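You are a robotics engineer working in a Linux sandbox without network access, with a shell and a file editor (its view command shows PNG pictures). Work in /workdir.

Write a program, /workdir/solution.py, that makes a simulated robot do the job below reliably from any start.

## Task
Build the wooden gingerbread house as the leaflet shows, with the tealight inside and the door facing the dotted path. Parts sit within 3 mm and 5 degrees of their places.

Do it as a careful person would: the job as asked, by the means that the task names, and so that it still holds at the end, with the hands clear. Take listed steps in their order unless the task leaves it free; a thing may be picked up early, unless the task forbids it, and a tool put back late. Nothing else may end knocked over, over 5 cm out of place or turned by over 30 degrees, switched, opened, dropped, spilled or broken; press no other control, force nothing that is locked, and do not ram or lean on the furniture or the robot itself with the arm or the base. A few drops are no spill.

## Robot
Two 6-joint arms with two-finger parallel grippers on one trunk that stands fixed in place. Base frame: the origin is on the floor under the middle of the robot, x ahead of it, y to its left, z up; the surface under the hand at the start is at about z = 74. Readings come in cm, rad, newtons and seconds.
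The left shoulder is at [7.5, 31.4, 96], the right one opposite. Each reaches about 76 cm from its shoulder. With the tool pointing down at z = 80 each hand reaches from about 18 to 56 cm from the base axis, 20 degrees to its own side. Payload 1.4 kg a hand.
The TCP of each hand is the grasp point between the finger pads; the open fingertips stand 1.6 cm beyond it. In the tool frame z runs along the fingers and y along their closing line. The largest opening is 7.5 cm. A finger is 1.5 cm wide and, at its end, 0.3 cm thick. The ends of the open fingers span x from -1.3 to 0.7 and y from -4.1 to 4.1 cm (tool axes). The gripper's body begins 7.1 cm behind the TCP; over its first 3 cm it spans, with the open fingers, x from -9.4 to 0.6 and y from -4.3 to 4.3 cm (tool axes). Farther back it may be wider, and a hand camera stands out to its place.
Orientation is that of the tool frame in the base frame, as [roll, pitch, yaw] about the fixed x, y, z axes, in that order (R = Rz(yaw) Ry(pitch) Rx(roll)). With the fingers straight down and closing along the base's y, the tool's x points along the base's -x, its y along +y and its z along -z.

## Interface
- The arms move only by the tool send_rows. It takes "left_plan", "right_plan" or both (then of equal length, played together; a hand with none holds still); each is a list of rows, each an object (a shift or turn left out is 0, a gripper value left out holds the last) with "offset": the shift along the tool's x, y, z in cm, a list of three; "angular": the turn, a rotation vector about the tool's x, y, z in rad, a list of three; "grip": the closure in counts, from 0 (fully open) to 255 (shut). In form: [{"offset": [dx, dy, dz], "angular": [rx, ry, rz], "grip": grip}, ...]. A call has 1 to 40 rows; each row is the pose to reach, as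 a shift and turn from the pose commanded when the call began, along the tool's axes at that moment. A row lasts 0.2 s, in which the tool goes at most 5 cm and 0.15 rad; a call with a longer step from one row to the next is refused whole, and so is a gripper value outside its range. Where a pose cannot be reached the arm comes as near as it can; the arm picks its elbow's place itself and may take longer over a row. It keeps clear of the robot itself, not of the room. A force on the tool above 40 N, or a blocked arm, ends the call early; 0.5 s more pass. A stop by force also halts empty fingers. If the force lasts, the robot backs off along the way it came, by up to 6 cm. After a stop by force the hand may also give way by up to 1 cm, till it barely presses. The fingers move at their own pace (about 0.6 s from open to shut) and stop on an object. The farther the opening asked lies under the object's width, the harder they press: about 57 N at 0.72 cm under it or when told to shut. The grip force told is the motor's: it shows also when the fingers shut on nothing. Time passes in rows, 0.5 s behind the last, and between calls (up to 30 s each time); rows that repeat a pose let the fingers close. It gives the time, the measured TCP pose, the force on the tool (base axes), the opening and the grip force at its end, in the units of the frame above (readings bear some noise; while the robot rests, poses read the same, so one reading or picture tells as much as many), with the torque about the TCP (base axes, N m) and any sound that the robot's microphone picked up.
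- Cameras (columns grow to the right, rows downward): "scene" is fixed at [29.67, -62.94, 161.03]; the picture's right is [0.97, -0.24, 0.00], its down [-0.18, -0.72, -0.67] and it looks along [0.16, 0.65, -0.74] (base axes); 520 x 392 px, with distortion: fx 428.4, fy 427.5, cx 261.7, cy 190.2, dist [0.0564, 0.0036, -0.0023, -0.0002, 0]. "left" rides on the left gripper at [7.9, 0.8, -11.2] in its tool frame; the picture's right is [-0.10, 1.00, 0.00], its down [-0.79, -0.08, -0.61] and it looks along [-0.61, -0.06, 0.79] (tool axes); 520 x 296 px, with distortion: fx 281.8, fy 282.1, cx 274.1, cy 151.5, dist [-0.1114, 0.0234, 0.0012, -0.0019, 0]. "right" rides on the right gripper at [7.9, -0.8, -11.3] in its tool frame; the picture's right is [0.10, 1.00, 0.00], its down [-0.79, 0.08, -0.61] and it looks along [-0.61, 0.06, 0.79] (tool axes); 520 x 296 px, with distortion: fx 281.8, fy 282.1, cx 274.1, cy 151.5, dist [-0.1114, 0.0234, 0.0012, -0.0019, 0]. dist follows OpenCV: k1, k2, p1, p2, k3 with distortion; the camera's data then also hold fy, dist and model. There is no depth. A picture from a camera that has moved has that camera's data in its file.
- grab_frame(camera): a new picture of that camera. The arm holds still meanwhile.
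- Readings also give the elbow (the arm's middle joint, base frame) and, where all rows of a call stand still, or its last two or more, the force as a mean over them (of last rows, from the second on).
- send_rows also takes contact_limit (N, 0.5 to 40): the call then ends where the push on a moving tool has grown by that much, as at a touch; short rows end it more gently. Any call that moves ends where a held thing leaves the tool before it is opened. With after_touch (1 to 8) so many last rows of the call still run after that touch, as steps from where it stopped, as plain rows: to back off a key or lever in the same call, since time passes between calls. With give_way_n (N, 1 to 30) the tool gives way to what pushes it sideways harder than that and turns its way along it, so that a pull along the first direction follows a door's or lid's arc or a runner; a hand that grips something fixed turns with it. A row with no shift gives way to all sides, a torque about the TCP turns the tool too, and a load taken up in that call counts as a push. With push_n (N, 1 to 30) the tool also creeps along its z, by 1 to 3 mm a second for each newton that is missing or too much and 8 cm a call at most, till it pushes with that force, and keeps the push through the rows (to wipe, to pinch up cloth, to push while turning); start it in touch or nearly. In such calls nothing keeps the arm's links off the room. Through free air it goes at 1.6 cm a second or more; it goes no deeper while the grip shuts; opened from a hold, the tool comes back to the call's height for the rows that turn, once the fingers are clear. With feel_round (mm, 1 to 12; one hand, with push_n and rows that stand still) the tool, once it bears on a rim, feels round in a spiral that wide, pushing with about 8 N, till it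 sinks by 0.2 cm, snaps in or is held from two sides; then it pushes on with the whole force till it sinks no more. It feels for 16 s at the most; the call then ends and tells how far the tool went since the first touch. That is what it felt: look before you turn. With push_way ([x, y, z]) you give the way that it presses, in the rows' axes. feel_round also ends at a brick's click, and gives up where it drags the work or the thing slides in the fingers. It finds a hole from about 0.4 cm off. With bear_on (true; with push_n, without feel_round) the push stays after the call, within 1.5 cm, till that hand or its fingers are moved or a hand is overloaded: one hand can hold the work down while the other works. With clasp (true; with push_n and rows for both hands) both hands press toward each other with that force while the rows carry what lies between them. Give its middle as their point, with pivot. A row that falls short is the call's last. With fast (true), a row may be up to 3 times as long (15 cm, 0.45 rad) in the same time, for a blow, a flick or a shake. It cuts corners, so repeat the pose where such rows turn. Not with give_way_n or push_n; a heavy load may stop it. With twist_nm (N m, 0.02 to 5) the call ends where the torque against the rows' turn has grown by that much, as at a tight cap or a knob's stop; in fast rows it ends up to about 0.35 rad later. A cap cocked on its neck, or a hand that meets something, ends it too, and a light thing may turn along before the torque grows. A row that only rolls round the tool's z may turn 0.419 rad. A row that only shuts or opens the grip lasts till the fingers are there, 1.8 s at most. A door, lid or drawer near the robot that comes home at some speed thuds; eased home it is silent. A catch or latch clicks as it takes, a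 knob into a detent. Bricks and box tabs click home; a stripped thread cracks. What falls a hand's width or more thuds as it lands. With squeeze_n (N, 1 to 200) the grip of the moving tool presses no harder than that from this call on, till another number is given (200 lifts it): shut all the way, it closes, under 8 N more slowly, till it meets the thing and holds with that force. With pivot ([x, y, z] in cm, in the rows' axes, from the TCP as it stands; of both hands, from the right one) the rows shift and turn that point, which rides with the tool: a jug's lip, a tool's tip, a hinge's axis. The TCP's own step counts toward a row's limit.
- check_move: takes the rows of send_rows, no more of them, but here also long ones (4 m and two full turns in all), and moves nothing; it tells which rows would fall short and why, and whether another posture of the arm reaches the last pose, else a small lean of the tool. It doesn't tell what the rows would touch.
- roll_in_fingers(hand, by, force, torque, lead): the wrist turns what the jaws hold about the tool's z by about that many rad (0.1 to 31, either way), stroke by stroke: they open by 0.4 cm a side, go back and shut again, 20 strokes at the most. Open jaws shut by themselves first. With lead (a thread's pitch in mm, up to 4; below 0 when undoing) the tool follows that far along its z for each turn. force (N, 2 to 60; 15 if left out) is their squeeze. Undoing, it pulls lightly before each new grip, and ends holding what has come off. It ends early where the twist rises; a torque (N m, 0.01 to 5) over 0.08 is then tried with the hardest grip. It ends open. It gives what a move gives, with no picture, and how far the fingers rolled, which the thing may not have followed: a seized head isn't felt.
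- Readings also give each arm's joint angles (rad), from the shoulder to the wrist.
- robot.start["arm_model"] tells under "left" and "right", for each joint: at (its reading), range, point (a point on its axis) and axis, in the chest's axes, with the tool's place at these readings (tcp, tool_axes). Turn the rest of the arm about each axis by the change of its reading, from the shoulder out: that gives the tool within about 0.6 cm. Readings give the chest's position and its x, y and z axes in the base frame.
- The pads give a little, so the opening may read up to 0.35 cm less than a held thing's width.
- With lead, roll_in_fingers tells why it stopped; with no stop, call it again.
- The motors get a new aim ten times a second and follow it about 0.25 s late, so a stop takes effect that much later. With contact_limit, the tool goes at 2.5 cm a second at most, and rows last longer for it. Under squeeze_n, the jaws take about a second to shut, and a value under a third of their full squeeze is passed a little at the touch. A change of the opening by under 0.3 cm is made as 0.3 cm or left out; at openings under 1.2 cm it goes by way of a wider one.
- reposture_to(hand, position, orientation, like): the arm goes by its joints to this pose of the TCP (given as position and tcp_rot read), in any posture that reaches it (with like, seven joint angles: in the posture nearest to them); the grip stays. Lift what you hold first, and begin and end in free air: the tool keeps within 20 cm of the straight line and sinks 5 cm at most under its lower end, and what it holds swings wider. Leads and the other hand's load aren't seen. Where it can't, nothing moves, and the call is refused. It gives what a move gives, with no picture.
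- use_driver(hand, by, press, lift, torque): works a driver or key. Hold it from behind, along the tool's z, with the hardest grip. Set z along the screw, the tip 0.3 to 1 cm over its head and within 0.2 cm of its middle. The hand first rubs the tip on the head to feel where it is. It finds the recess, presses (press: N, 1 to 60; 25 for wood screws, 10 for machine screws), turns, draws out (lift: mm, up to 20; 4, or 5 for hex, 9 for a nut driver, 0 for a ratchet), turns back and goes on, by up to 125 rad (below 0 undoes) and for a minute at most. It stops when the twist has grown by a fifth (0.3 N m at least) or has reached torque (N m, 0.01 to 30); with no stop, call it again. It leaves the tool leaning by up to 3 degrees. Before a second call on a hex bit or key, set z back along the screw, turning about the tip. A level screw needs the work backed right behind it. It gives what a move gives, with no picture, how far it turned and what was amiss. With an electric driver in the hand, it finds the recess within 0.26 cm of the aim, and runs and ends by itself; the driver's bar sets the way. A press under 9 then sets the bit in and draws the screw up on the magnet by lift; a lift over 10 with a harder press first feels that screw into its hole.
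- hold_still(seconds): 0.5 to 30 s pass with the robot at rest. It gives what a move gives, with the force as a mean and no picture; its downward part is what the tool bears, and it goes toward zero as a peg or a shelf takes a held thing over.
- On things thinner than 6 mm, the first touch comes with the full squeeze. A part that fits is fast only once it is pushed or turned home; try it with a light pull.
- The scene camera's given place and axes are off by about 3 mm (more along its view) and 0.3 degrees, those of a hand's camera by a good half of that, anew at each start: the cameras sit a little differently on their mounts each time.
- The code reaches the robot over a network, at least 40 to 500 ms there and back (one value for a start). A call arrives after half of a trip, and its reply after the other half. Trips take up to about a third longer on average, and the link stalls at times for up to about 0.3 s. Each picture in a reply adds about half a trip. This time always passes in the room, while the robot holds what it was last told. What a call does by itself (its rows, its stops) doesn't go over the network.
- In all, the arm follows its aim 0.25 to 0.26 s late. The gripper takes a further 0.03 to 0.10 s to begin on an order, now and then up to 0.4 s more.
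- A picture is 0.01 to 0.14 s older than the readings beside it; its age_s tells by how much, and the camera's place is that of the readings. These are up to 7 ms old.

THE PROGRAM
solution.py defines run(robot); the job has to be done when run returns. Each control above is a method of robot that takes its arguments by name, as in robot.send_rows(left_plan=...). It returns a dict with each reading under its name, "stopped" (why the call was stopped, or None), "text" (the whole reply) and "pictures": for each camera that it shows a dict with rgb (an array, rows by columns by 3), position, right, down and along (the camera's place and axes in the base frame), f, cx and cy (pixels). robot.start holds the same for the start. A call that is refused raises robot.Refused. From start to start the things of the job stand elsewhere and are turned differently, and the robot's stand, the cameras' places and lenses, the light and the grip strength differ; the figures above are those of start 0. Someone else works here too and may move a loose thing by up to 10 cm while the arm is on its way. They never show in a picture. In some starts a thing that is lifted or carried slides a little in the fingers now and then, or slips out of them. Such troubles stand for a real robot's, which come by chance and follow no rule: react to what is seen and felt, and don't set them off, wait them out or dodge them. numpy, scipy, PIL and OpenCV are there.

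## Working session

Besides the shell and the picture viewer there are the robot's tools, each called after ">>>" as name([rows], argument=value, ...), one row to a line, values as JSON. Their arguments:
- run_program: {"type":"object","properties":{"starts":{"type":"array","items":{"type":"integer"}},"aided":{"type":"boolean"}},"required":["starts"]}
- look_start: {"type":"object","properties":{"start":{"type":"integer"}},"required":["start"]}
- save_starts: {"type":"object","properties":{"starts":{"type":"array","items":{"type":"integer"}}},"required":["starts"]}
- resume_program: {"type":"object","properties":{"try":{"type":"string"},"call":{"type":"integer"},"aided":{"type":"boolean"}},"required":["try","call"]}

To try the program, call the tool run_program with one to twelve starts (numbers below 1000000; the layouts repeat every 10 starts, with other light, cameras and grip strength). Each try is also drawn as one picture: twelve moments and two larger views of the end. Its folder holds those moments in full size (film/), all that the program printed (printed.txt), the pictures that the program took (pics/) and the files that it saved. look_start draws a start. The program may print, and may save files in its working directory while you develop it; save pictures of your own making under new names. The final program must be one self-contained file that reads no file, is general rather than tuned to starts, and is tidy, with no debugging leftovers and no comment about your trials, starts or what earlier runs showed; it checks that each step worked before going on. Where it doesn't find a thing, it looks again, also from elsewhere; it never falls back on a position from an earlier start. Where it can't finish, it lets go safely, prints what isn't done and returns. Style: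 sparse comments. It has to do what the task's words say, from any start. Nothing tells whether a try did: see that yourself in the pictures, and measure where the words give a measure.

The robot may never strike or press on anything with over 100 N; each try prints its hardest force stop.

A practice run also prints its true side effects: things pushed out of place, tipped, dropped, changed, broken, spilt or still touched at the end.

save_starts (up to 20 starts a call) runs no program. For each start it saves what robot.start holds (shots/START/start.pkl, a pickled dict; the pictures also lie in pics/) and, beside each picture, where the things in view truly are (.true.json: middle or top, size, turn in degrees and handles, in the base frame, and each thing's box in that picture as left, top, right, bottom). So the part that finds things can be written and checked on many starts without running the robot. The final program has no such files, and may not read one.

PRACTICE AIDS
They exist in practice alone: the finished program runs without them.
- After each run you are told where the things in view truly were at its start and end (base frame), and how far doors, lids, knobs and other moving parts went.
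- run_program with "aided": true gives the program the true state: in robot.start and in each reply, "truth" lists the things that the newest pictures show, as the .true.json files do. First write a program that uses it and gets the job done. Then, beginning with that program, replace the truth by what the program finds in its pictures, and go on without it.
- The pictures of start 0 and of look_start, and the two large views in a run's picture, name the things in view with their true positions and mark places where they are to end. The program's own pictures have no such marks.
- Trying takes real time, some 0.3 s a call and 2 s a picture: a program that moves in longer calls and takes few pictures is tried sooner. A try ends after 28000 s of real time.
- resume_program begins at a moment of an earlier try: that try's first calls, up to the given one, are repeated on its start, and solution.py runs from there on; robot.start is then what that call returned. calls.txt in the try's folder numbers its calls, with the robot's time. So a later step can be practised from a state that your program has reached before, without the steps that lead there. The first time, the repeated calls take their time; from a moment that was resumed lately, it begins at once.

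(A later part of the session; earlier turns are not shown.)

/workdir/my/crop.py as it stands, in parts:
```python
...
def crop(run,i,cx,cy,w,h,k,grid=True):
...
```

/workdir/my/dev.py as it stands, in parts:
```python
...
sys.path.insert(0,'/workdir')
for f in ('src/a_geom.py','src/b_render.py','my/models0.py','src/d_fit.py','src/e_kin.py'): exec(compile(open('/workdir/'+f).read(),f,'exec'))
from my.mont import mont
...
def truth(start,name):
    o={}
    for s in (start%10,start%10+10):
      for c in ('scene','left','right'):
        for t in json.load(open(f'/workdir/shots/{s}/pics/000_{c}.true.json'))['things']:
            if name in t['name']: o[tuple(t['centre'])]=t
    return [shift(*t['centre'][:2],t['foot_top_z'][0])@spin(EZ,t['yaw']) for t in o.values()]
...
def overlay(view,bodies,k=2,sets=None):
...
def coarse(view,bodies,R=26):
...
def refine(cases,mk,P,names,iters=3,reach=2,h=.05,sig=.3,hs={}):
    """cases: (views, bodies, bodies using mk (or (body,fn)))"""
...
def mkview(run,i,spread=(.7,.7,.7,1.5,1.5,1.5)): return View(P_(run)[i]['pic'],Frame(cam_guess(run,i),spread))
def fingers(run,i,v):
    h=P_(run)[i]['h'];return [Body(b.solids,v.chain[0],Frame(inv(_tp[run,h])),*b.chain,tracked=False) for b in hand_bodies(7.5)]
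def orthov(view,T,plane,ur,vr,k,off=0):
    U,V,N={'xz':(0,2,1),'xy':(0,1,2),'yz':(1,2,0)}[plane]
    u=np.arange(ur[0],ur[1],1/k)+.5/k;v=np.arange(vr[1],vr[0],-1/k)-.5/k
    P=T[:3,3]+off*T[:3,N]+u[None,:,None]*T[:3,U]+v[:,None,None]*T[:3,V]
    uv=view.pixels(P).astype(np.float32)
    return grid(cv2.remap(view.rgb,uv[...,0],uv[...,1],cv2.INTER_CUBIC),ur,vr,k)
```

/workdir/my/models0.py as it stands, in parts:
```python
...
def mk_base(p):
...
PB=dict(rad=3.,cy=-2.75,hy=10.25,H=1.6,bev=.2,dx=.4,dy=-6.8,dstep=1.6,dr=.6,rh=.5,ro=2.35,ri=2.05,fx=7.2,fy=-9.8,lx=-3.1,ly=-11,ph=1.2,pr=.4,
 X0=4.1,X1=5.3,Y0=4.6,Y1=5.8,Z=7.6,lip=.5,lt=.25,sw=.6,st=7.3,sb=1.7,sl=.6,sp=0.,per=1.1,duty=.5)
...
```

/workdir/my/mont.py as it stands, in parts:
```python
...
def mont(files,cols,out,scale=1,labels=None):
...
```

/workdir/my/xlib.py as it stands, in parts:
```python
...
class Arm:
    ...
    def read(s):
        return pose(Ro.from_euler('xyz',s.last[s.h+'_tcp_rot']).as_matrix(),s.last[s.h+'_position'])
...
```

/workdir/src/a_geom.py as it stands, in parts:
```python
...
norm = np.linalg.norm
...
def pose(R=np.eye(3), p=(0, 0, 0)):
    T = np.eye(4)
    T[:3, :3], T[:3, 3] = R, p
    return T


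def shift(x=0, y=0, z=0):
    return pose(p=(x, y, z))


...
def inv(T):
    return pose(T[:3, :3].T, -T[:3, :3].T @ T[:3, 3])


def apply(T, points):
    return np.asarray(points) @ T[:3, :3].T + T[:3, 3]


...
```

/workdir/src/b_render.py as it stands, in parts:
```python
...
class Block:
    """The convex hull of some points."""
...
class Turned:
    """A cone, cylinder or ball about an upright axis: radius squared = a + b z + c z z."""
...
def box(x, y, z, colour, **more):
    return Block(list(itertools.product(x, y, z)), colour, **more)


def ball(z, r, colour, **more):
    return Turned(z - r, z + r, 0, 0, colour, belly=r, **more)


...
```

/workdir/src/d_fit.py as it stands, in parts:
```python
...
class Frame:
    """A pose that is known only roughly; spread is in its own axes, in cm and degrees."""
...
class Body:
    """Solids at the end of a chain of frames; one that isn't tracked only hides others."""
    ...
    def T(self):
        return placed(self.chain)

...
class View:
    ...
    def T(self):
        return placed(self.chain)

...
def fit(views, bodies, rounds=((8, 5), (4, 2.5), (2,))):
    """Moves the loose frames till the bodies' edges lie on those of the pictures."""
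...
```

View /workdir/my/a.png

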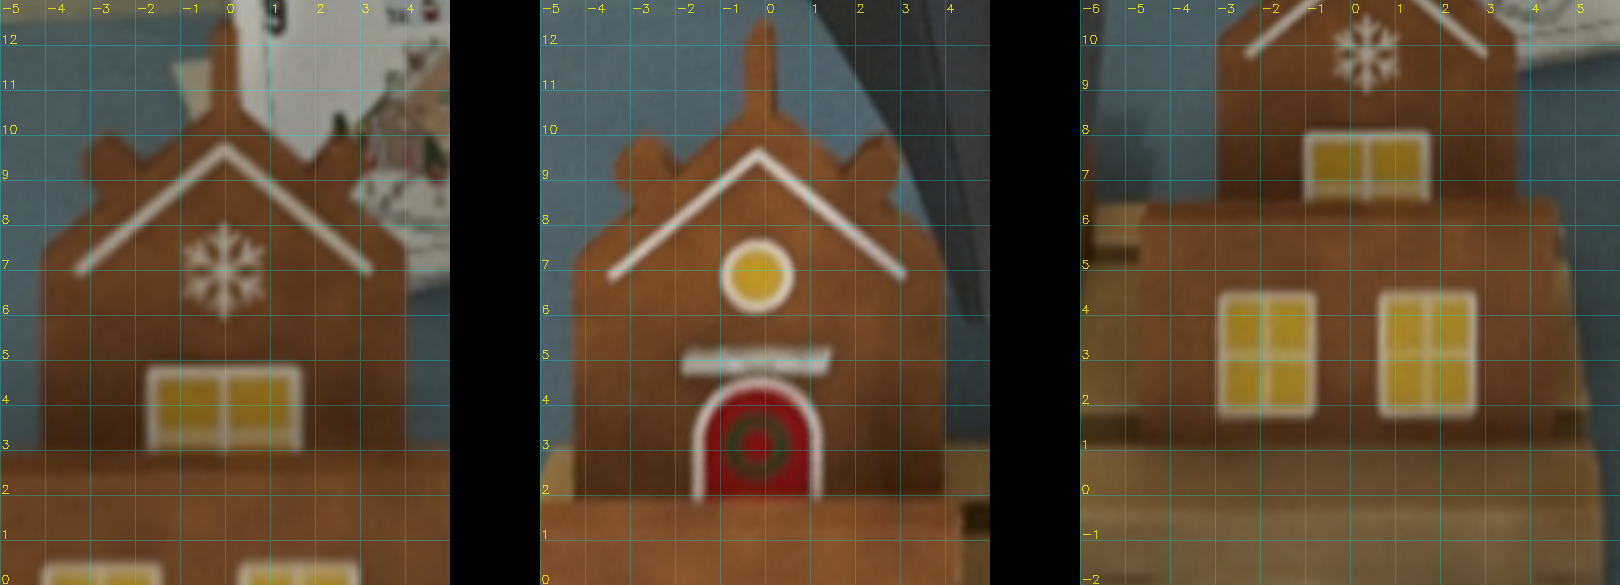

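```bash
cd /workdir; cat > my/models1.py <<'E'
BROWN=(122,72,38);YELLOW=(200,155,50);ICING=(200,190,172);WOOD=(150,115,68);RED=(130,24,24)
def stroke(x,z,a,b,r):
    (ax,az),(dx,dz)=a,np.subtract(b,a)
    t=np.clip(((x-ax)*dx+(z-az)*dz)/(dx*dx+dz*dz),0,1)
    return (x-ax-t*dx)**2+(z-az-t*dz)**2<r*r
def plate(outline,colour,half=.3,**more): return Block([(x,y,z) for x,z in outline for y in(-half,half)],colour,**more)
def window(cx,cz,hx,hz,fr,bar):
    def frame(x,y,z): return (abs(abs(x)-cx)<hx)&(abs(z-cz)<hz)
    def panes(x,y,z):
        u,v=abs(abs(x)-cx),abs(z-cz);return (u>bar)&(v>bar)&(u<hx-fr)&(v<hz-fr)
    return [(frame,ICING),(panes,YELLOW)]
def mk_wall(p):
    return [box((-p['w'],p['w']),(-.3,.3),(0,p['h']),BROWN,paint=window(p['cx'],p['cz'],p['hx'],p['hz'],p['fr'],p['bar']))]
PW=dict(w=4.55,h=6.2,cx=1.8,cz=3.1,hx=1.08,hz=1.38,fr=.18,bar=.07)
def mk_gable(p,door):
    a=np.arctan2(p['za']-p['ze'],p['w']);c,s=np.cos(a),np.sin(a)
    paint=[(lambda x,y,z:stroke(abs(x),z,(0,p['i0']),(p['ix'],p['i1']),p['ir']),ICING)]
    if door:
        def arch(r): return lambda x,y,z:(x*x+np.maximum(z-p['dz'],0)**2<r*r)&(z>p['d0'])
        def disc(cz,r): return lambda x,y,z:x*x+(z-cz)**2<r*r
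        paint+=[(disc(p['oz'],p['o1']),ICING),(disc(p['oz'],p['o0']),YELLOW),(arch(p['a1']),ICING),(arch(p['a0']),RED),(disc(p['wz'],p['w1']),(60,60,35)),(disc(p['wz'],p['w0']),RED)]
    else:
        def flake(x,y,z):
            w=z-p['fz']+1j*x;w=abs(w)*np.exp(1j*abs((np.angle(w)+np.pi/6)%(np.pi/3)-np.pi/6))
            return stroke(w.real,w.imag,(0,0),(p['fl'],0),p['ft'])|stroke(w.real,w.imag,(.55,0),(.8,.25),p['ft'])
        paint+=window(0,p['cz'],p['hx'],p['hz'],p['fr'],p['bar'])+[(flake,ICING)]
    S=[plate([(-p['w'],0),(p['w'],0),(p['w'],p['ze']),(0,p['za']),(-p['w'],p['ze'])],BROWN,paint=paint)]
    S.append(plate([(k*x,z) for k in(-1,1) for x,z in((p['pw'],p['za']-.3),(p['pw'],p['pt']-p['pc']),(p['pw']-p['pd'],p['pt']))],BROWN))
    for k in(-1,1):
        o=[(p['ts']+m*u,v) for m in(-1,1) for u,v in((p['tw'],0),(p['tw'],p['tl']-p['tc']),(p['tw']-p['td'],p['tl']))]
        S.append(plate([(k*(u*c+v*s),p['za']-u*s+v*c) for u,v in o],BROWN))
    if door: S.append(box((-p['cw'],p['cw']),(-p['cy'],p['cy']),(p['c0'],p['c1']),ICING))
    return S
PG=dict(w=4.05,ze=7.0,za=10.4,i0=9.65,ix=3.25,i1=6.95,ir=.14,dz=3.2,d0=.3,oz=6.9,o1=.82,o0=.6,a1=1.42,a0=1.15,wz=3.1,w1=.7,w0=.35,fz=7.0,fl=1.,ft=.07,
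 cz=3.35,hx=1.7,hz=1.5,fr=.2,bar=.08,pw=.3,pt=12.3,pc=.3,pd=.12,ts=2.65,tw=.45,tl=1.2,tc=.25,td=.15,cw=1.55,cy=.6,c0=4.8,c1=5.05)
def mk_holder(p):
    X=(-p['x'],p['x'])
    return [box(X,(-p['y'],p['y']),(0,.8),(70,50,25))]+[box(X,y,(0,p['h']),WOOD) for y in((-p['y']-.01,-p['s1']),(-p['s0'],p['s0']),(p['s1'],p['y']+.01))]
PH=dict(x=11.2,y=4.2,h=2.2,s0=2.0,s1=2.8)
E
sed -i "s#'my/models0.py',#'my/models0.py','my/models1.py',#" my/dev.py
cat > /tmp/t2.py <<'E'
exec(open('/workdir/my/dev.py').read())
BASE=mk_base(pickle.load(open('my/PB.pkl','rb')))
cases=[]
for r,s,idx in (('007_start7',7,(5,9,13,14,15,16,17,18)),('007_start2',2,(5,7,11,12,13,14,15,16))):
    Hd=truth(s,'holder')[0]
    for i in idx:
        v=mkview(r,i);F=Frame(Hd)
        parts=[Body(M,F,Frame(shift(x,y,.8),(.15,.05,.01,.7,.05,.2))) for M,x,y in((mk_wall(PW),-5.8,-2.4),(mk_wall(PW),5.8,-2.4),(mk_gable(PG,1),-5.8,2.4),(mk_gable(PG,0),5.8,2.4))]
        B=[Body(mk_holder(PH),F)]+parts+fingers(r,i,v)+[Body(BASE,Frame(truth(s,'base')[0]@shift(0,2.75),(.1,.1,.01,.01,.01,.4)))]
        coarse(v,B);fit([v],B);fit([v],B);cases.append(([v],B))
        print(i,[round(b.share,2) for b in B[:5]],end=';')
mont([overlay(c[0][0],c[1]) for c in (cases[3],cases[5],cases[7],cases[12])],2,'my/a.png',.75)
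PW=refine([(v,B,[B[1],B[2]]) for v,B in cases],mk_wall,PW,['cx','cz','hx','hz','fr'],2)
PH=refine([(v,B,[B[0]]) for v,B in cases],mk_holder,PH,['x','y','s0','s1'],2)
names=[n for n in PG if n not in('d0','pt','bar','ft','cy')]
PG=refine([(v,B,[(B[3],lambda M:M[0]),(B[4],lambda M:M[1])]) for v,B in cases[2:8]+cases[10:]],lambda p:(mk_gable(p,1),mk_gable(p,0)),PG,names,2)
pickle.dump((PW,PH,PG),open('my/P1.pkl','wb'))
pickle.dump([(c[0][0].T,[b.T for b in c[1][:5]]) for c in cases],open('my/holdercams.pkl','wb'))
mont([overlay(c[0][0],c[1]) for c in (cases[3],cases[5],cases[7],cases[12])],2,'my/a.png',.75)
E
time python3 /tmp/t2.py
```

```text
5 [np.float64(0.69), np.float64(0.89), np.float64(0.81), np.float64(0.67), np.float64(0.86)];9 [np.float64(0.6), np.float64(0.82), np.float64(0.89), np.float64(0.81), np.float64(0.98)];13 [np.float64(0.76), np.float64(0.87), np.float64(0.93), np.float64(0.83), np.float64(0.93)];14 [np.float64(0.78), np.float64(0.91), np.float64(0.9), np.float64(0.85), np.float64(0.86)];15 [np.float64(0.76), np.float64(0.84), np.float64(0.88), np.float64(0.84), np.float64(1.0)];16 [np.float64(0.78), np.float64(0.94), np.float64(0.84), np.float64(0.77), np.float64(0.88)];17 [np.float64(0.5), np.float64(0.91), np.float64(0.84), np.float64(0.99), np.float64(0.89)];18 [np.float64(0.77), np.float64(0.88), np.float64(0.84), np.float64(0.77), np.float64(0.87)];5 [np.float64(0.66), np.float64(0.89), np.float64(0.91), np.float64(0.71), np.float64(0.96)];7 [np.float64(0.73), np.float64(0.65), np.float64(0.86), np.float64(1.0), np.float64(1.0)];11 [np.float64(0.71), np.float64(0.82), np.float64(0.88), np.float64(0.81), np.float64(0.9)];12 [np.float64(0.73), np.float64(0.89), np.float64(0.85), np.float64(0.85), np.float64(0.85)];13 [np.float64(0.55), np.float64(0.8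), np.float64(0.92), np.float64(0.88), np.float64(0.99)];14 [np.float64(0.61), np.float64(0.87), np.float64(0.89), np.float64(0.82), np.float64(0.84)];15 [np.float64(0.65), np.float64(0.91), np.float64(0.81), np.float64(0.88), np.float64(0.86)];16 [np.float64(0.61), np.float64(0.84), np.float64(0.89), np.float64(0.77), np.float64(0.9)];it 0 med 0.262 share 0.86 maxstep 0.116
it 1 med 0.177 share 0.9 maxstep 0.044
cx=1.766(2) cz=3.260(7) hx=1.115(7) hz=1.390(8) fr=0.270(16)
it 0 med 0.161 share 0.74 maxstep 0.045
it 1 med 0.155 share 0.74 maxstep 0.007
x=11.188(8) y=4.222(8) s0=1.976(18) s1=2.852(8)
it 0 med 0.156 share 0.88 maxstep 0.253
it 1 med 0.119 share 0.99 maxstep 0.067
w=4.039(6) ze=7.216(15) za=10.611(15) i0=9.684(12) ix=3.215(57) i1=6.999(48) ir=0.144(26) dz=3.348(18) oz=7.000(13) o1=0.815(52) o0=0.552(59) a1=1.457(25) a0=1.145(21) wz=3.265(21) w1=0.740(28) w0=0.351(39) fz=6.981(20) fl=0.971(60) cz=3.370(15) hx=1.710(31) hz=1.521(33) fr=0.229(69) pw=0.282(7) pc=0.308(61) pd=0.124(34) ts=2.881(11) tw=0.473(9) tl=1.103(13) tc=0.297(48) td=0.187(40) cw=1.571(40) c0=5.053(25) c1=5.326(17)
real	2m20.169s
user	4m37.938s
sys	0m0.707s
```

View /workdir/my/a.png

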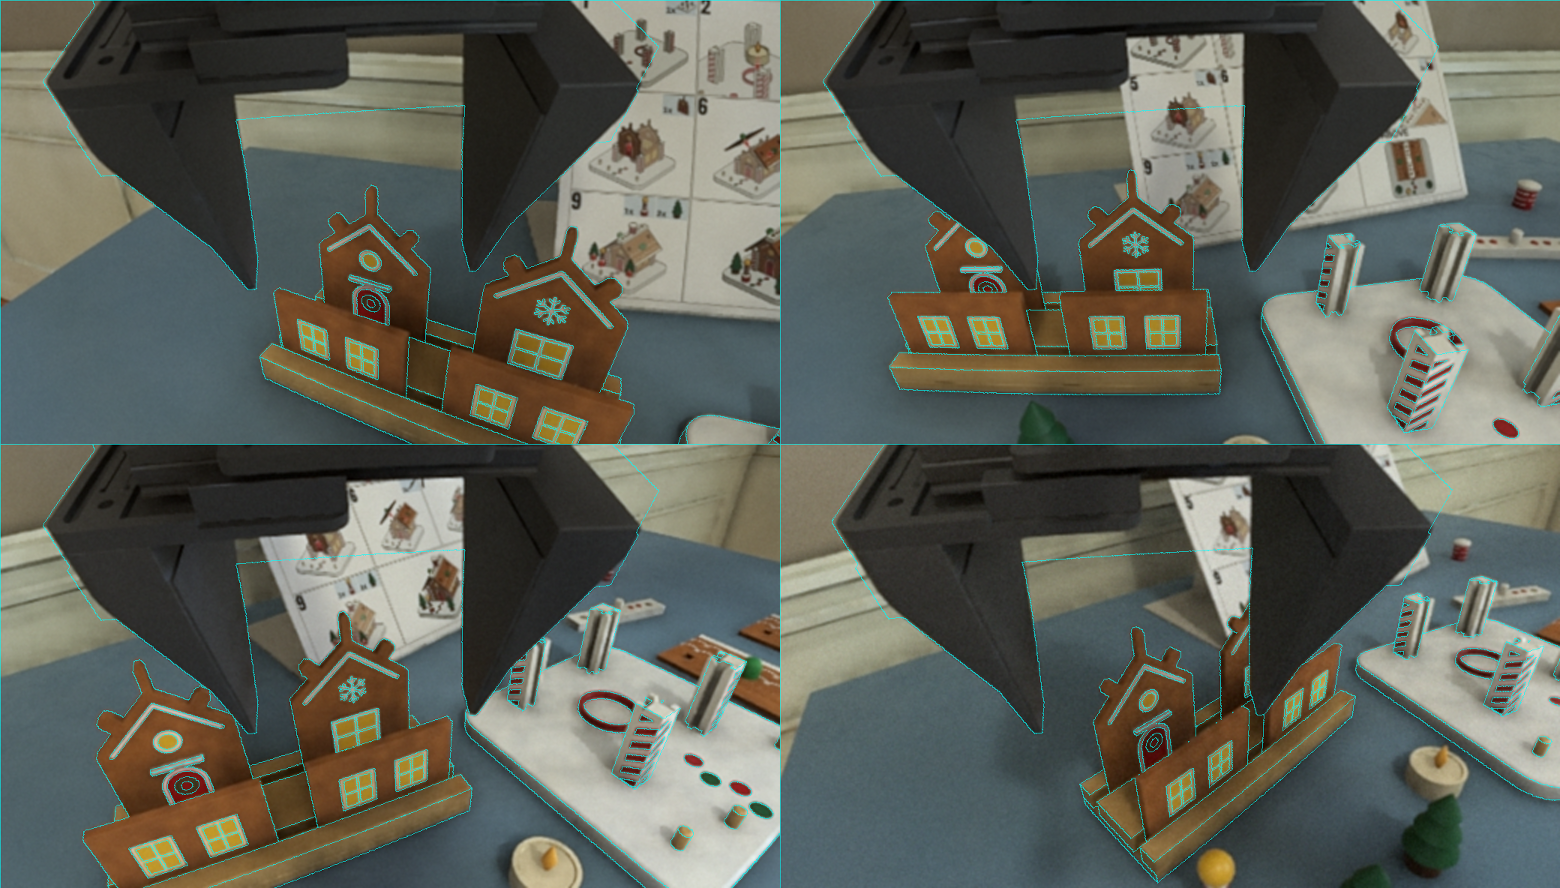

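```bash
cd /workdir; cat > /tmp/t1.py <<'E'
exec(open('/workdir/my/dev.py').read())
r='007_start7';R=truth(7,'roof');G=truth(7,'ridge')
ims=[orthov(mkview(r,25),R[1],'xy',(-5.5,5.5),(-8.5,8.5),40,.5),orthov(mkview(r,24),R[0],'xy',(-5.5,5.5),(-8.5,8.5),40,.5),orthov(mkview(r,23),R[0],'xy',(-5.5,5.5),(-8.5,8.5),40,.5),orthov(mkview(r,23),G[0],'xy',(-3,3),(-8.5,8.5),40,1.2)]
cv2.imwrite('my/a.png',np.hstack(ims))
from my.crop import crop
mont([crop(r,32,240,240,260,110,3),crop(r,29,240,240,260,110,3),crop(r,23,250,205,260,110,3),crop(r,22,300,210,260,110,3)],2,'my/b.png')
mont([crop(r,34,252,250,64,90,6),crop(r,11,232,230,64,90,6),crop(r,7,232,230,64,90,6),crop(r,5,240,250,64,90,6),crop(r,31,462,260,64,90,6),crop('007_start2',7,80,190,64,90,6),crop('007_start2',9,245,225,64,90,6),crop(r,20,70,180,64,90,6)],4,'my/c.png')
E
python3 /tmp/t1.py
```

```text
(no output)
```

View /workdir/my/a.png

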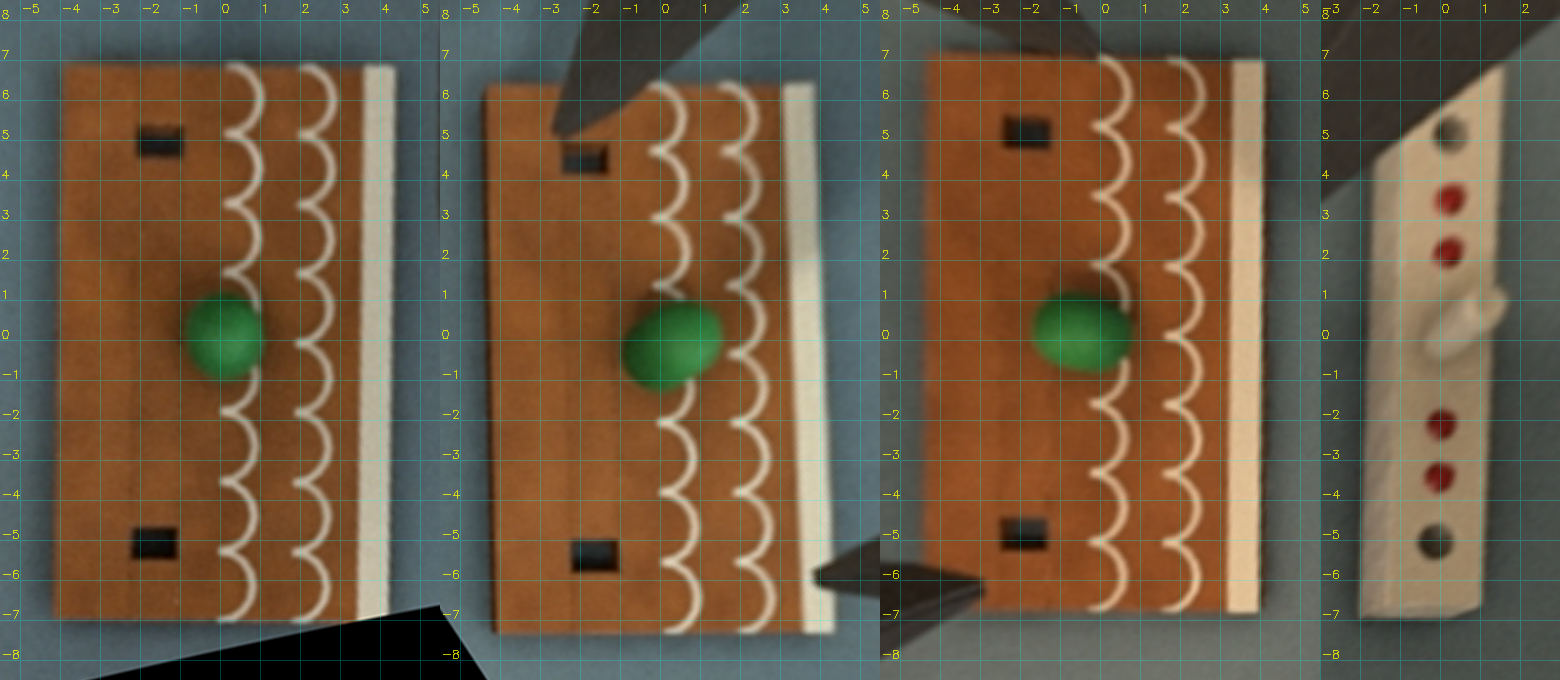

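View /workdir/my/b.png

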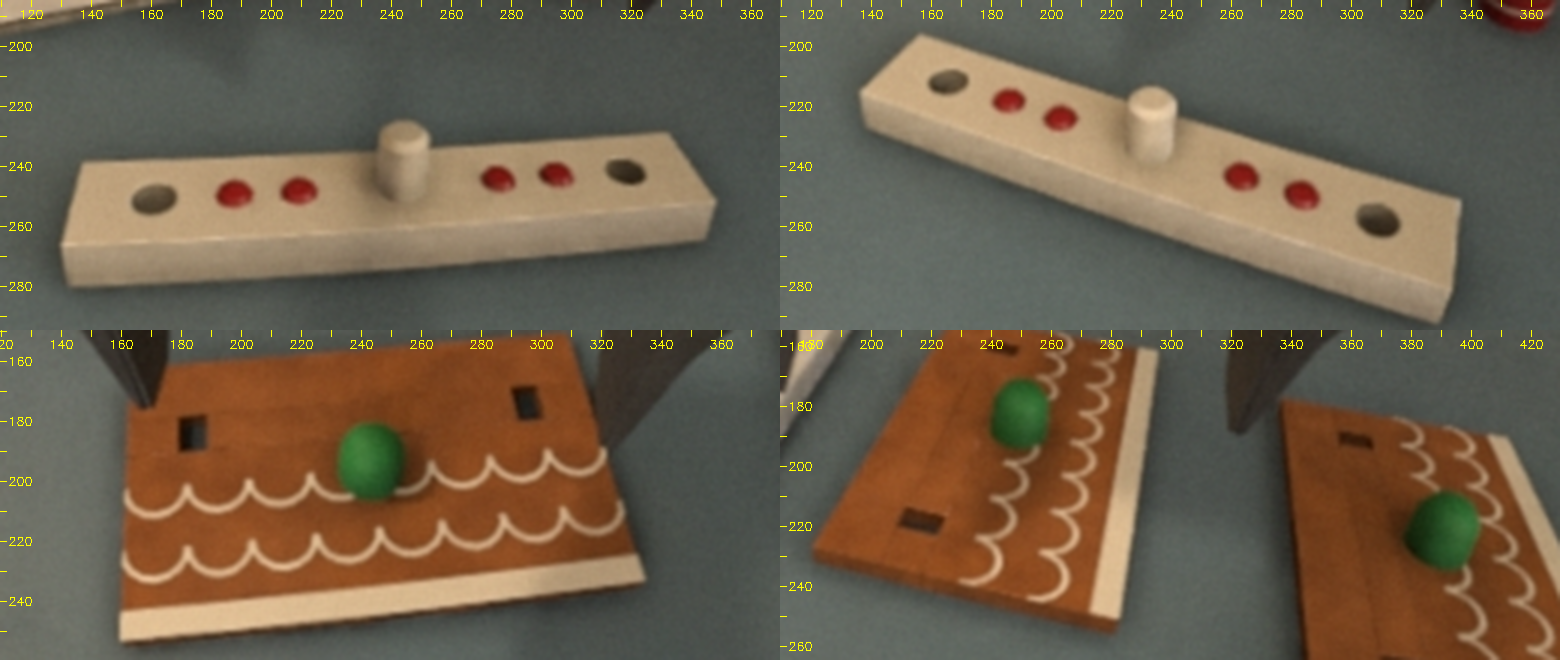

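View /workdir/my/c.png

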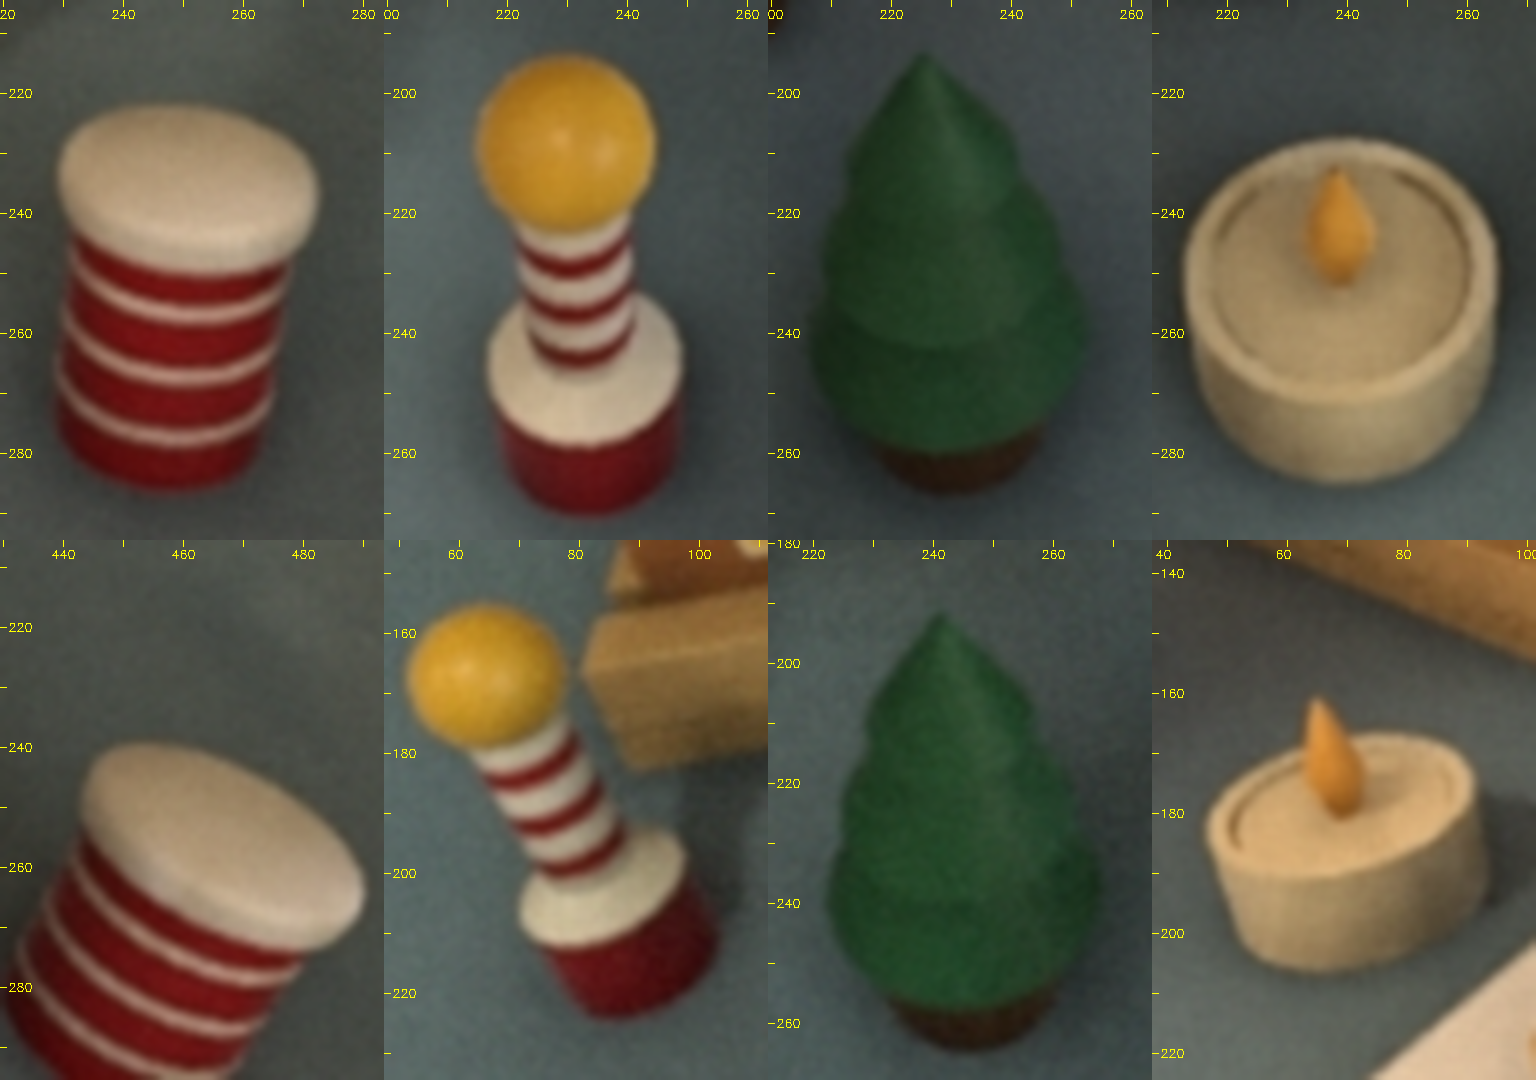

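```bash
cd /workdir; cat > /tmp/t1.py <<'E'
exec(open('/workdir/my/dev.py').read())
ims=[]
for r,s,idx in (('007_start7',7,(4,5,6,21)),('007_start2',2,(3,4,6,19))):
  B=truth(s,'base')[0]@shift(0,2.75)
  for i in idx:
    v=mkview(r,i);c=apply(inv(B),v.T[:3,3]);sx,sy=np.sign(c[0]),-1
    ims.append(orthov(v,B@pose(np.diag([sx,sy,1.])),'xy',(3,6.6),(3.3,6.9),105,7.6));print(c)
mont(ims,4,'my/a.png')
E
python3 /tmp/t1.py
```

```text
[ -6.28 -16.57  21.33]
[-14.82 -18.81  19.24]
[-14.44 -12.9   21.52]
[12.73 -7.21 22.08]
[-11.25 -10.64  22.24]
[ -3.95 -17.61  21.76]
[-13.28 -13.6   21.42]
[14.57 -5.84 21.93]
```

View /workdir/my/a.png

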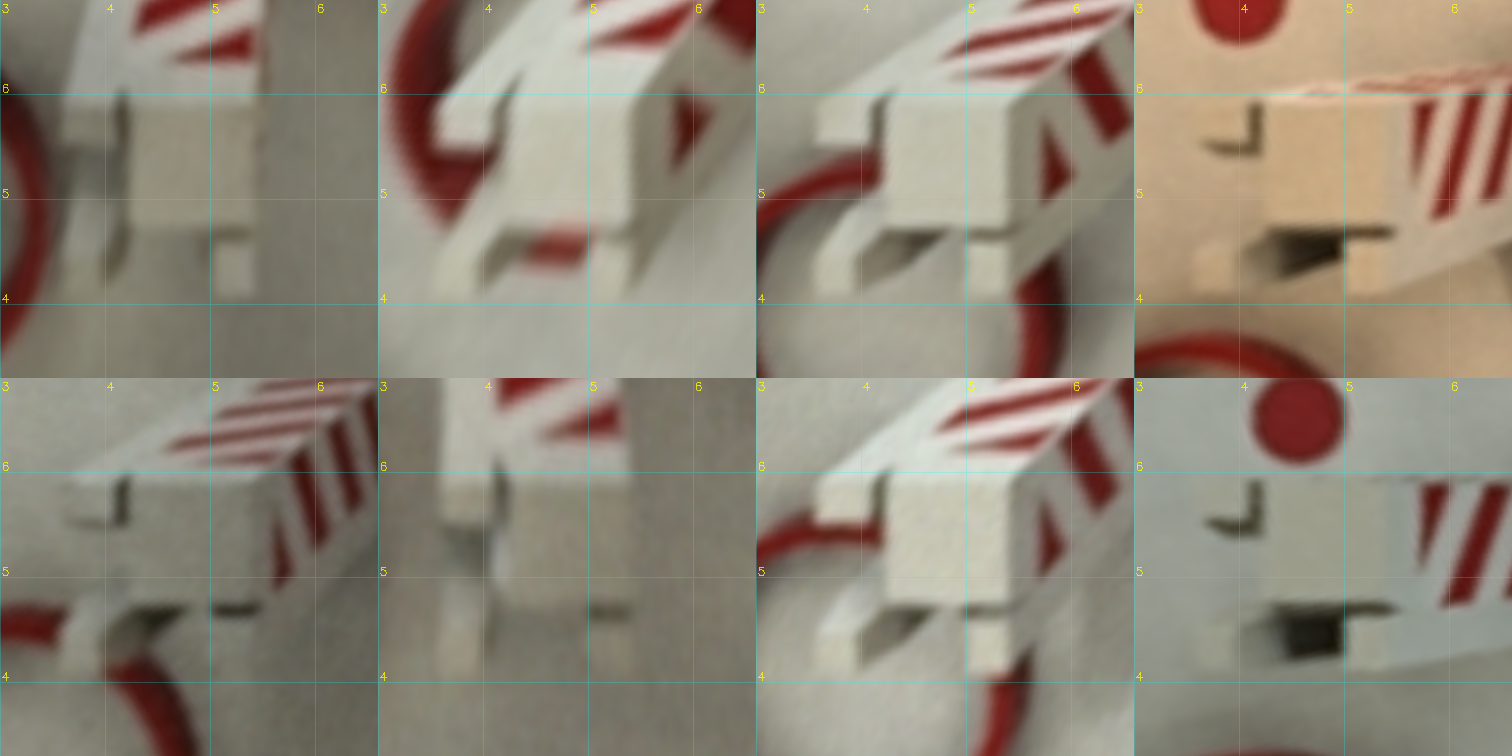

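```bash
cd /workdir; cat >> my/models1.py <<'E'
PW,PH,PG=pickle.load(open('/workdir/my/P1.pkl','rb'))
def mk_base(p):
    a=np.linspace(0,np.pi/2,7)
    def outline(inset,z):
        r=p['rad']-inset
        return [(sx*(10-p['rad']+r*np.cos(t)),p['cy']+sy*(p['hy']-p['rad']+r*np.sin(t)),z) for sx in(-1,1) for sy in (-1,1) for t in a]
    H=p['H']
    def dots(s): return lambda x,y,z:((x-s*p['dx'])**2+(np.abs(y-p['dy']+(s<0)*p['dstep']+p['dstep'])-p['dstep'])**2<p['dr']**2)
    S=[Block(outline(p['bb'],0)+outline(0,p['bb'])+outline(0,H-p['bev'])+outline(p['bev'],H),SNOW,[(dots(1),RED),(dots(-1),GREEN)])]
    S.append(Turned(H,H+p['rh'],p['ro'],p['ro'],RED,hole=(lambda x,y:x*x+y*y<p['ri']**2,tuple(.7*np.array(RED)))))
    for at in ((-p['fx'],p['fy']),(p['fx'],p['fy']),(p['lx'],p['ly'])):
        S.append(Turned(H,H+p['ph'],p['pr'],p['pr'],(175,135,80),at=at))
    X1,Y1,Z=p['X1'],p['Y1'],p['Z']
    for sx in(-1,1):
        for sy in(-1,1):
            def stripes(x,y,z,sx=sx,sy=sy):
                u=np.where(sy*y>Y1-.01,-sy*(x-sx*p['sc']),sx*(y-sy*(p['sc']+.5)))
                return ((sy*y>Y1-.01)|(sx*x>X1-.01))&(np.abs(u)<p['sw'])&(z<p['st'])&(z>p['sb'])&((z-p['sl']*u-p['sp'])%p['per']<p['duty'])
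            def b(x,y,**k): return box((sx*x[0],sx*x[1]),(sy*y[0],sy*y[1]),(H,Z),SNOW,**k)
            S+=[b((4.1,X1),(4.6,Y1),paint=[(stripes,RED)]),b((p['L'],4.1),(5.4,Y1-.005)),b((4.9,X1-.005),(p['L']+.5,4.6)),b((p['L'],4.1),(p['L']+.5,4.6))]
    return S
PB=dict(pickle.load(open('/workdir/my/PB.pkl','rb')),sc=4.765,L=3.6)
ROOFC=(135,78,40);LIME=(50,110,55);CREAM=(180,160,118);ORANGE=(205,140,50);FIR=(36,66,40)
def mk_roof(p):
    def scallops(x,y,z):
        u=np.where(x>p['s0']+p['ds']-.3,x-p['ds'],x)-p['s0'];v=(y%p['per'])-p['per']/2
        return (z>p['t']-.01)&(u>-.05)&(abs(np.hypot(u*p['el'],v)-p['per']/2)<p['sr'])
    eave=lambda x,y,z:(z>p['t']-.01)&(x>p['ex'])
    slot=lambda x,y:(abs(x-p['hx'])<p['hw'])&(abs(abs(y)-p['hy'])<p['hh'])
    return [box((-4.1,4.1),(-6.9,6.9),(0,p['t']),ROOFC,paint=[(scallops,ICING),(eave,ICING)],hole=(slot,(40,26,18))),
        Turned(p['t'],p['kz'],p['k0'],p['k1'],LIME,at=(p['kx'],0)),Turned(p['kz'],2.4,p['k1'],0,LIME,at=(p['kx'],0),belly=p['kb'])]
PR=dict(t=.5,s0=0.,ds=1.85,per=1.725,el=1.,sr=.08,ex=3.33,hx=-1.72,hw=.58,hy=5.,hh=.39,kx=0,kz=1.55,k0=.9,k1=.87,kb=.75)
def mk_ridge(p):
    hole=lambda x,y:x*x+(abs(y)-p['hy'])**2<p['hr']**2
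    S=[box((-1.2,1.2),(-6.6,6.6),(0,p['t']),SNOW,hole=(hole,(90,78,55))),Turned(p['t'],2.35,p['pr'],p['pr'],SNOW),Turned(2.35,2.5,p['pr'],p['pr']-.12,SNOW)]
    return S+[Turned(p['t'],p['t']+p['dh'],p['dr'],0,RED,at=(0,s*y),belly=.8*p['dr']) for s in(-1,1) for y in(p['d0'],p['d1'])]
PD=dict(t=1.2,hy=5.,hr=.45,pr=.48,dh=.2,dr=.36,d0=2.1,d1=3.4)
def mk_chimney(p):
    lines=lambda x,y,z:(abs((z-p['z0']+p['per']/2)%p['per']-p['per']/2)<p['lw'])&(z>.3)&(z<p['h']-.3)
    return [Turned(0,p['h'],p['r'],p['r'],RED,paint=[(lines,ICING)]),Turned(p['h'],p['h1'],p['r0'],p['r1'],SNOW),Turned(p['h1'],3.3,p['r1'],p['r2'],SNOW,belly=p['rb'])]
PC=dict(r=1.15,h=2.75,z0=.7,per=.7,lw=.06,h1=2.95,r0=1.28,r1=1.3,r2=.5,rb=1.05)
def mk_light(p):
    rim=lambda x,y,z:(z>p['h']-.01)&(abs(np.hypot(x,y)-p['ri'])<.04)
    return [Turned(0,p['h'],p['r0'],p['r'],CREAM,paint=[(rim,(125,100,62))]),Turned(p['h'],p['fz'],p['f0'],p['f1'],ORANGE),Turned(p['fz'],3.6,p['f1'],.03,ORANGE,belly=p['fb'])]
PT=dict(h=1.8,r=1.85,r0=1.85,ri=1.58,fz=2.35,f0=.22,f1=.4,fb=.27)
def mk_fir(p):
    return [Turned(0,p['z0'],p['tr'],p['tr1'],(50,32,20)),Turned(p['z0'],p['z1'],p['r0'],p['q0'],FIR),Turned(p['z1'],p['z2'],p['r1'],p['q1'],FIR),Turned(p['z2'],6.2,p['r2'],.03,FIR)]
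PF2=dict(tr=1.05,tr1=1.05,z0=1.6,z1=3.1,z2=4.6,r0=1.6,q0=1.,r1=1.3,q1=.7,r2=.95)
def mk_lamp(p):
    rings=lambda x,y,z:(abs((z-p['z0']+p['per']/2)%p['per']-p['per']/2)<p['lw'])&(z<p['z0']+2.5*p['per'])
    return [Turned(0,p['h'],p['r'],p['r'],(105,20,24)),Turned(p['h'],p['h1'],p['r1'],p['sr'],SNOW),Turned(p['h1'],5,p['sr'],p['sr'],SNOW,paint=[(rings,RED)]),ball(6.2-p['b'],p['b'],(205,150,45))]
PL=dict(h=1.6,r=1.08,r1=1.1,h1=2.1,sr=.55,z0=2.3,per=.8,lw=.17,b=.85)
E
cat > /tmp/t2.py <<'E'
exec(open('/workdir/my/dev.py').read())
BASE=mk_base(PB)
def cases_for(name,mk,P,items,spread=(.1,.1,.005,.005,.005,.4),extra=()):
    cases=[]
    for r,s,idx in items:
        for i in idx:
            v=mkview(r,i)
            Ts=[];[Ts.append(T) for T in truth(s,name) if all(norm(T[:3,3]-U[:3,3])>1 for U in Ts)]
            mine=[Body(mk(P),Frame(T,spread)) for T in Ts]
            B=mine+fingers(r,i,v)+[Body(BASE,Frame(truth(s,'base')[0]@shift(0,2.75),(.1,.1,.01,.01,.01,.4)))]
            for n,M in extra: 
                Us=[];[Us.append(T) for T in truth(s,n) if all(norm(T[:3,3]-U[:3,3])>1 for U in Us)]
                B+=[Body(M,Frame(T,spread)) for T in Us]
            coarse(v,B);fit([v],B);fit([v],B);cases.append(([v],B,mine))
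            print(i,[float(round(b.share,2)) for b in mine],end=';')
    print();return cases
C=cases_for('roof',mk_roof,PR,(('007_start7',7,range(22,29)),('007_start2',2,range(20,27))))
PR=refine(C,mk_roof,PR,[n for n in PR if n!='per'],3)
ims=[overlay(c[0][0],c[1]) for c in (C[0],C[1])]
C=cases_for('ridge',mk_ridge,PD,(('007_start7',7,(19,23,24,29,30,31,32)),('007_start2',2,(17,21,27,28,29,30))),extra=[('roof',mk_roof(PR))])
PD=refine(C,mk_ridge,PD,list(PD),3)
ims+=[overlay(c[0][0],c[1]) for c in (C[3],C[5])]
mont(ims,2,'my/a.png',.75)
pickle.dump((PR,PD),open('my/P2.pkl','wb'))
E
export OMP_NUM_THREADS=1 OPENBLAS_NUM_THREADS=1; time python3 /tmp/t2.py
```

```text
22 [0.86, 0.87];23 [0.78, 0.0];24 [0.91, 0.97];25 [0.79, 0.77];26 [0.93, 0.78];27 [0.95, 0.69];28 [0.71, 0.91];20 [0.87, 0.92];21 [0.67, 1.0];22 [0.96, 0.86];23 [0.77, 0.91];24 [0.92, 0.91];25 [0.98, 0.7];26 [1.0, 0.94];
it 0 med 0.27 share 0.83 maxstep 0.074
it 1 med 0.117 share 0.94 maxstep 0.032
it 2 med 0.104 share 0.94 maxstep 0.076
t=0.621(7) s0=-0.103(11) ds=1.810(4) el=0.993(14) sr=0.102(10) ex=3.337(4) hx=-1.691(18) hw=0.564(18) hy=4.992(16) hh=0.348(17) kx=0.017(9) kz=1.605(79) k0=0.942(9) k1=0.909(16) kb=0.783(27)
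19 [0.88];23 [0.99];24 [0.79];29 [0.69];30 [0.63];31 [0.9];32 [0.67];17 [0.87];21 [0.99];27 [0.68];28 [0.66];29 [0.95];30 [0.67];
it 0 med 0.183 share 0.81 maxstep 0.112
it 1 med 0.129 share 1.0 maxstep 0.027
it 2 med 0.11 share 1.0 maxstep 0.004
t=1.057(5) hy=5.003(7) hr=0.450(5) pr=0.478(9) dh=0.279(13) dr=0.363(4) d0=2.102(6) d1=3.404(7)
real	1m36.829s
user	1m36.135s
sys	0m0.687s
```

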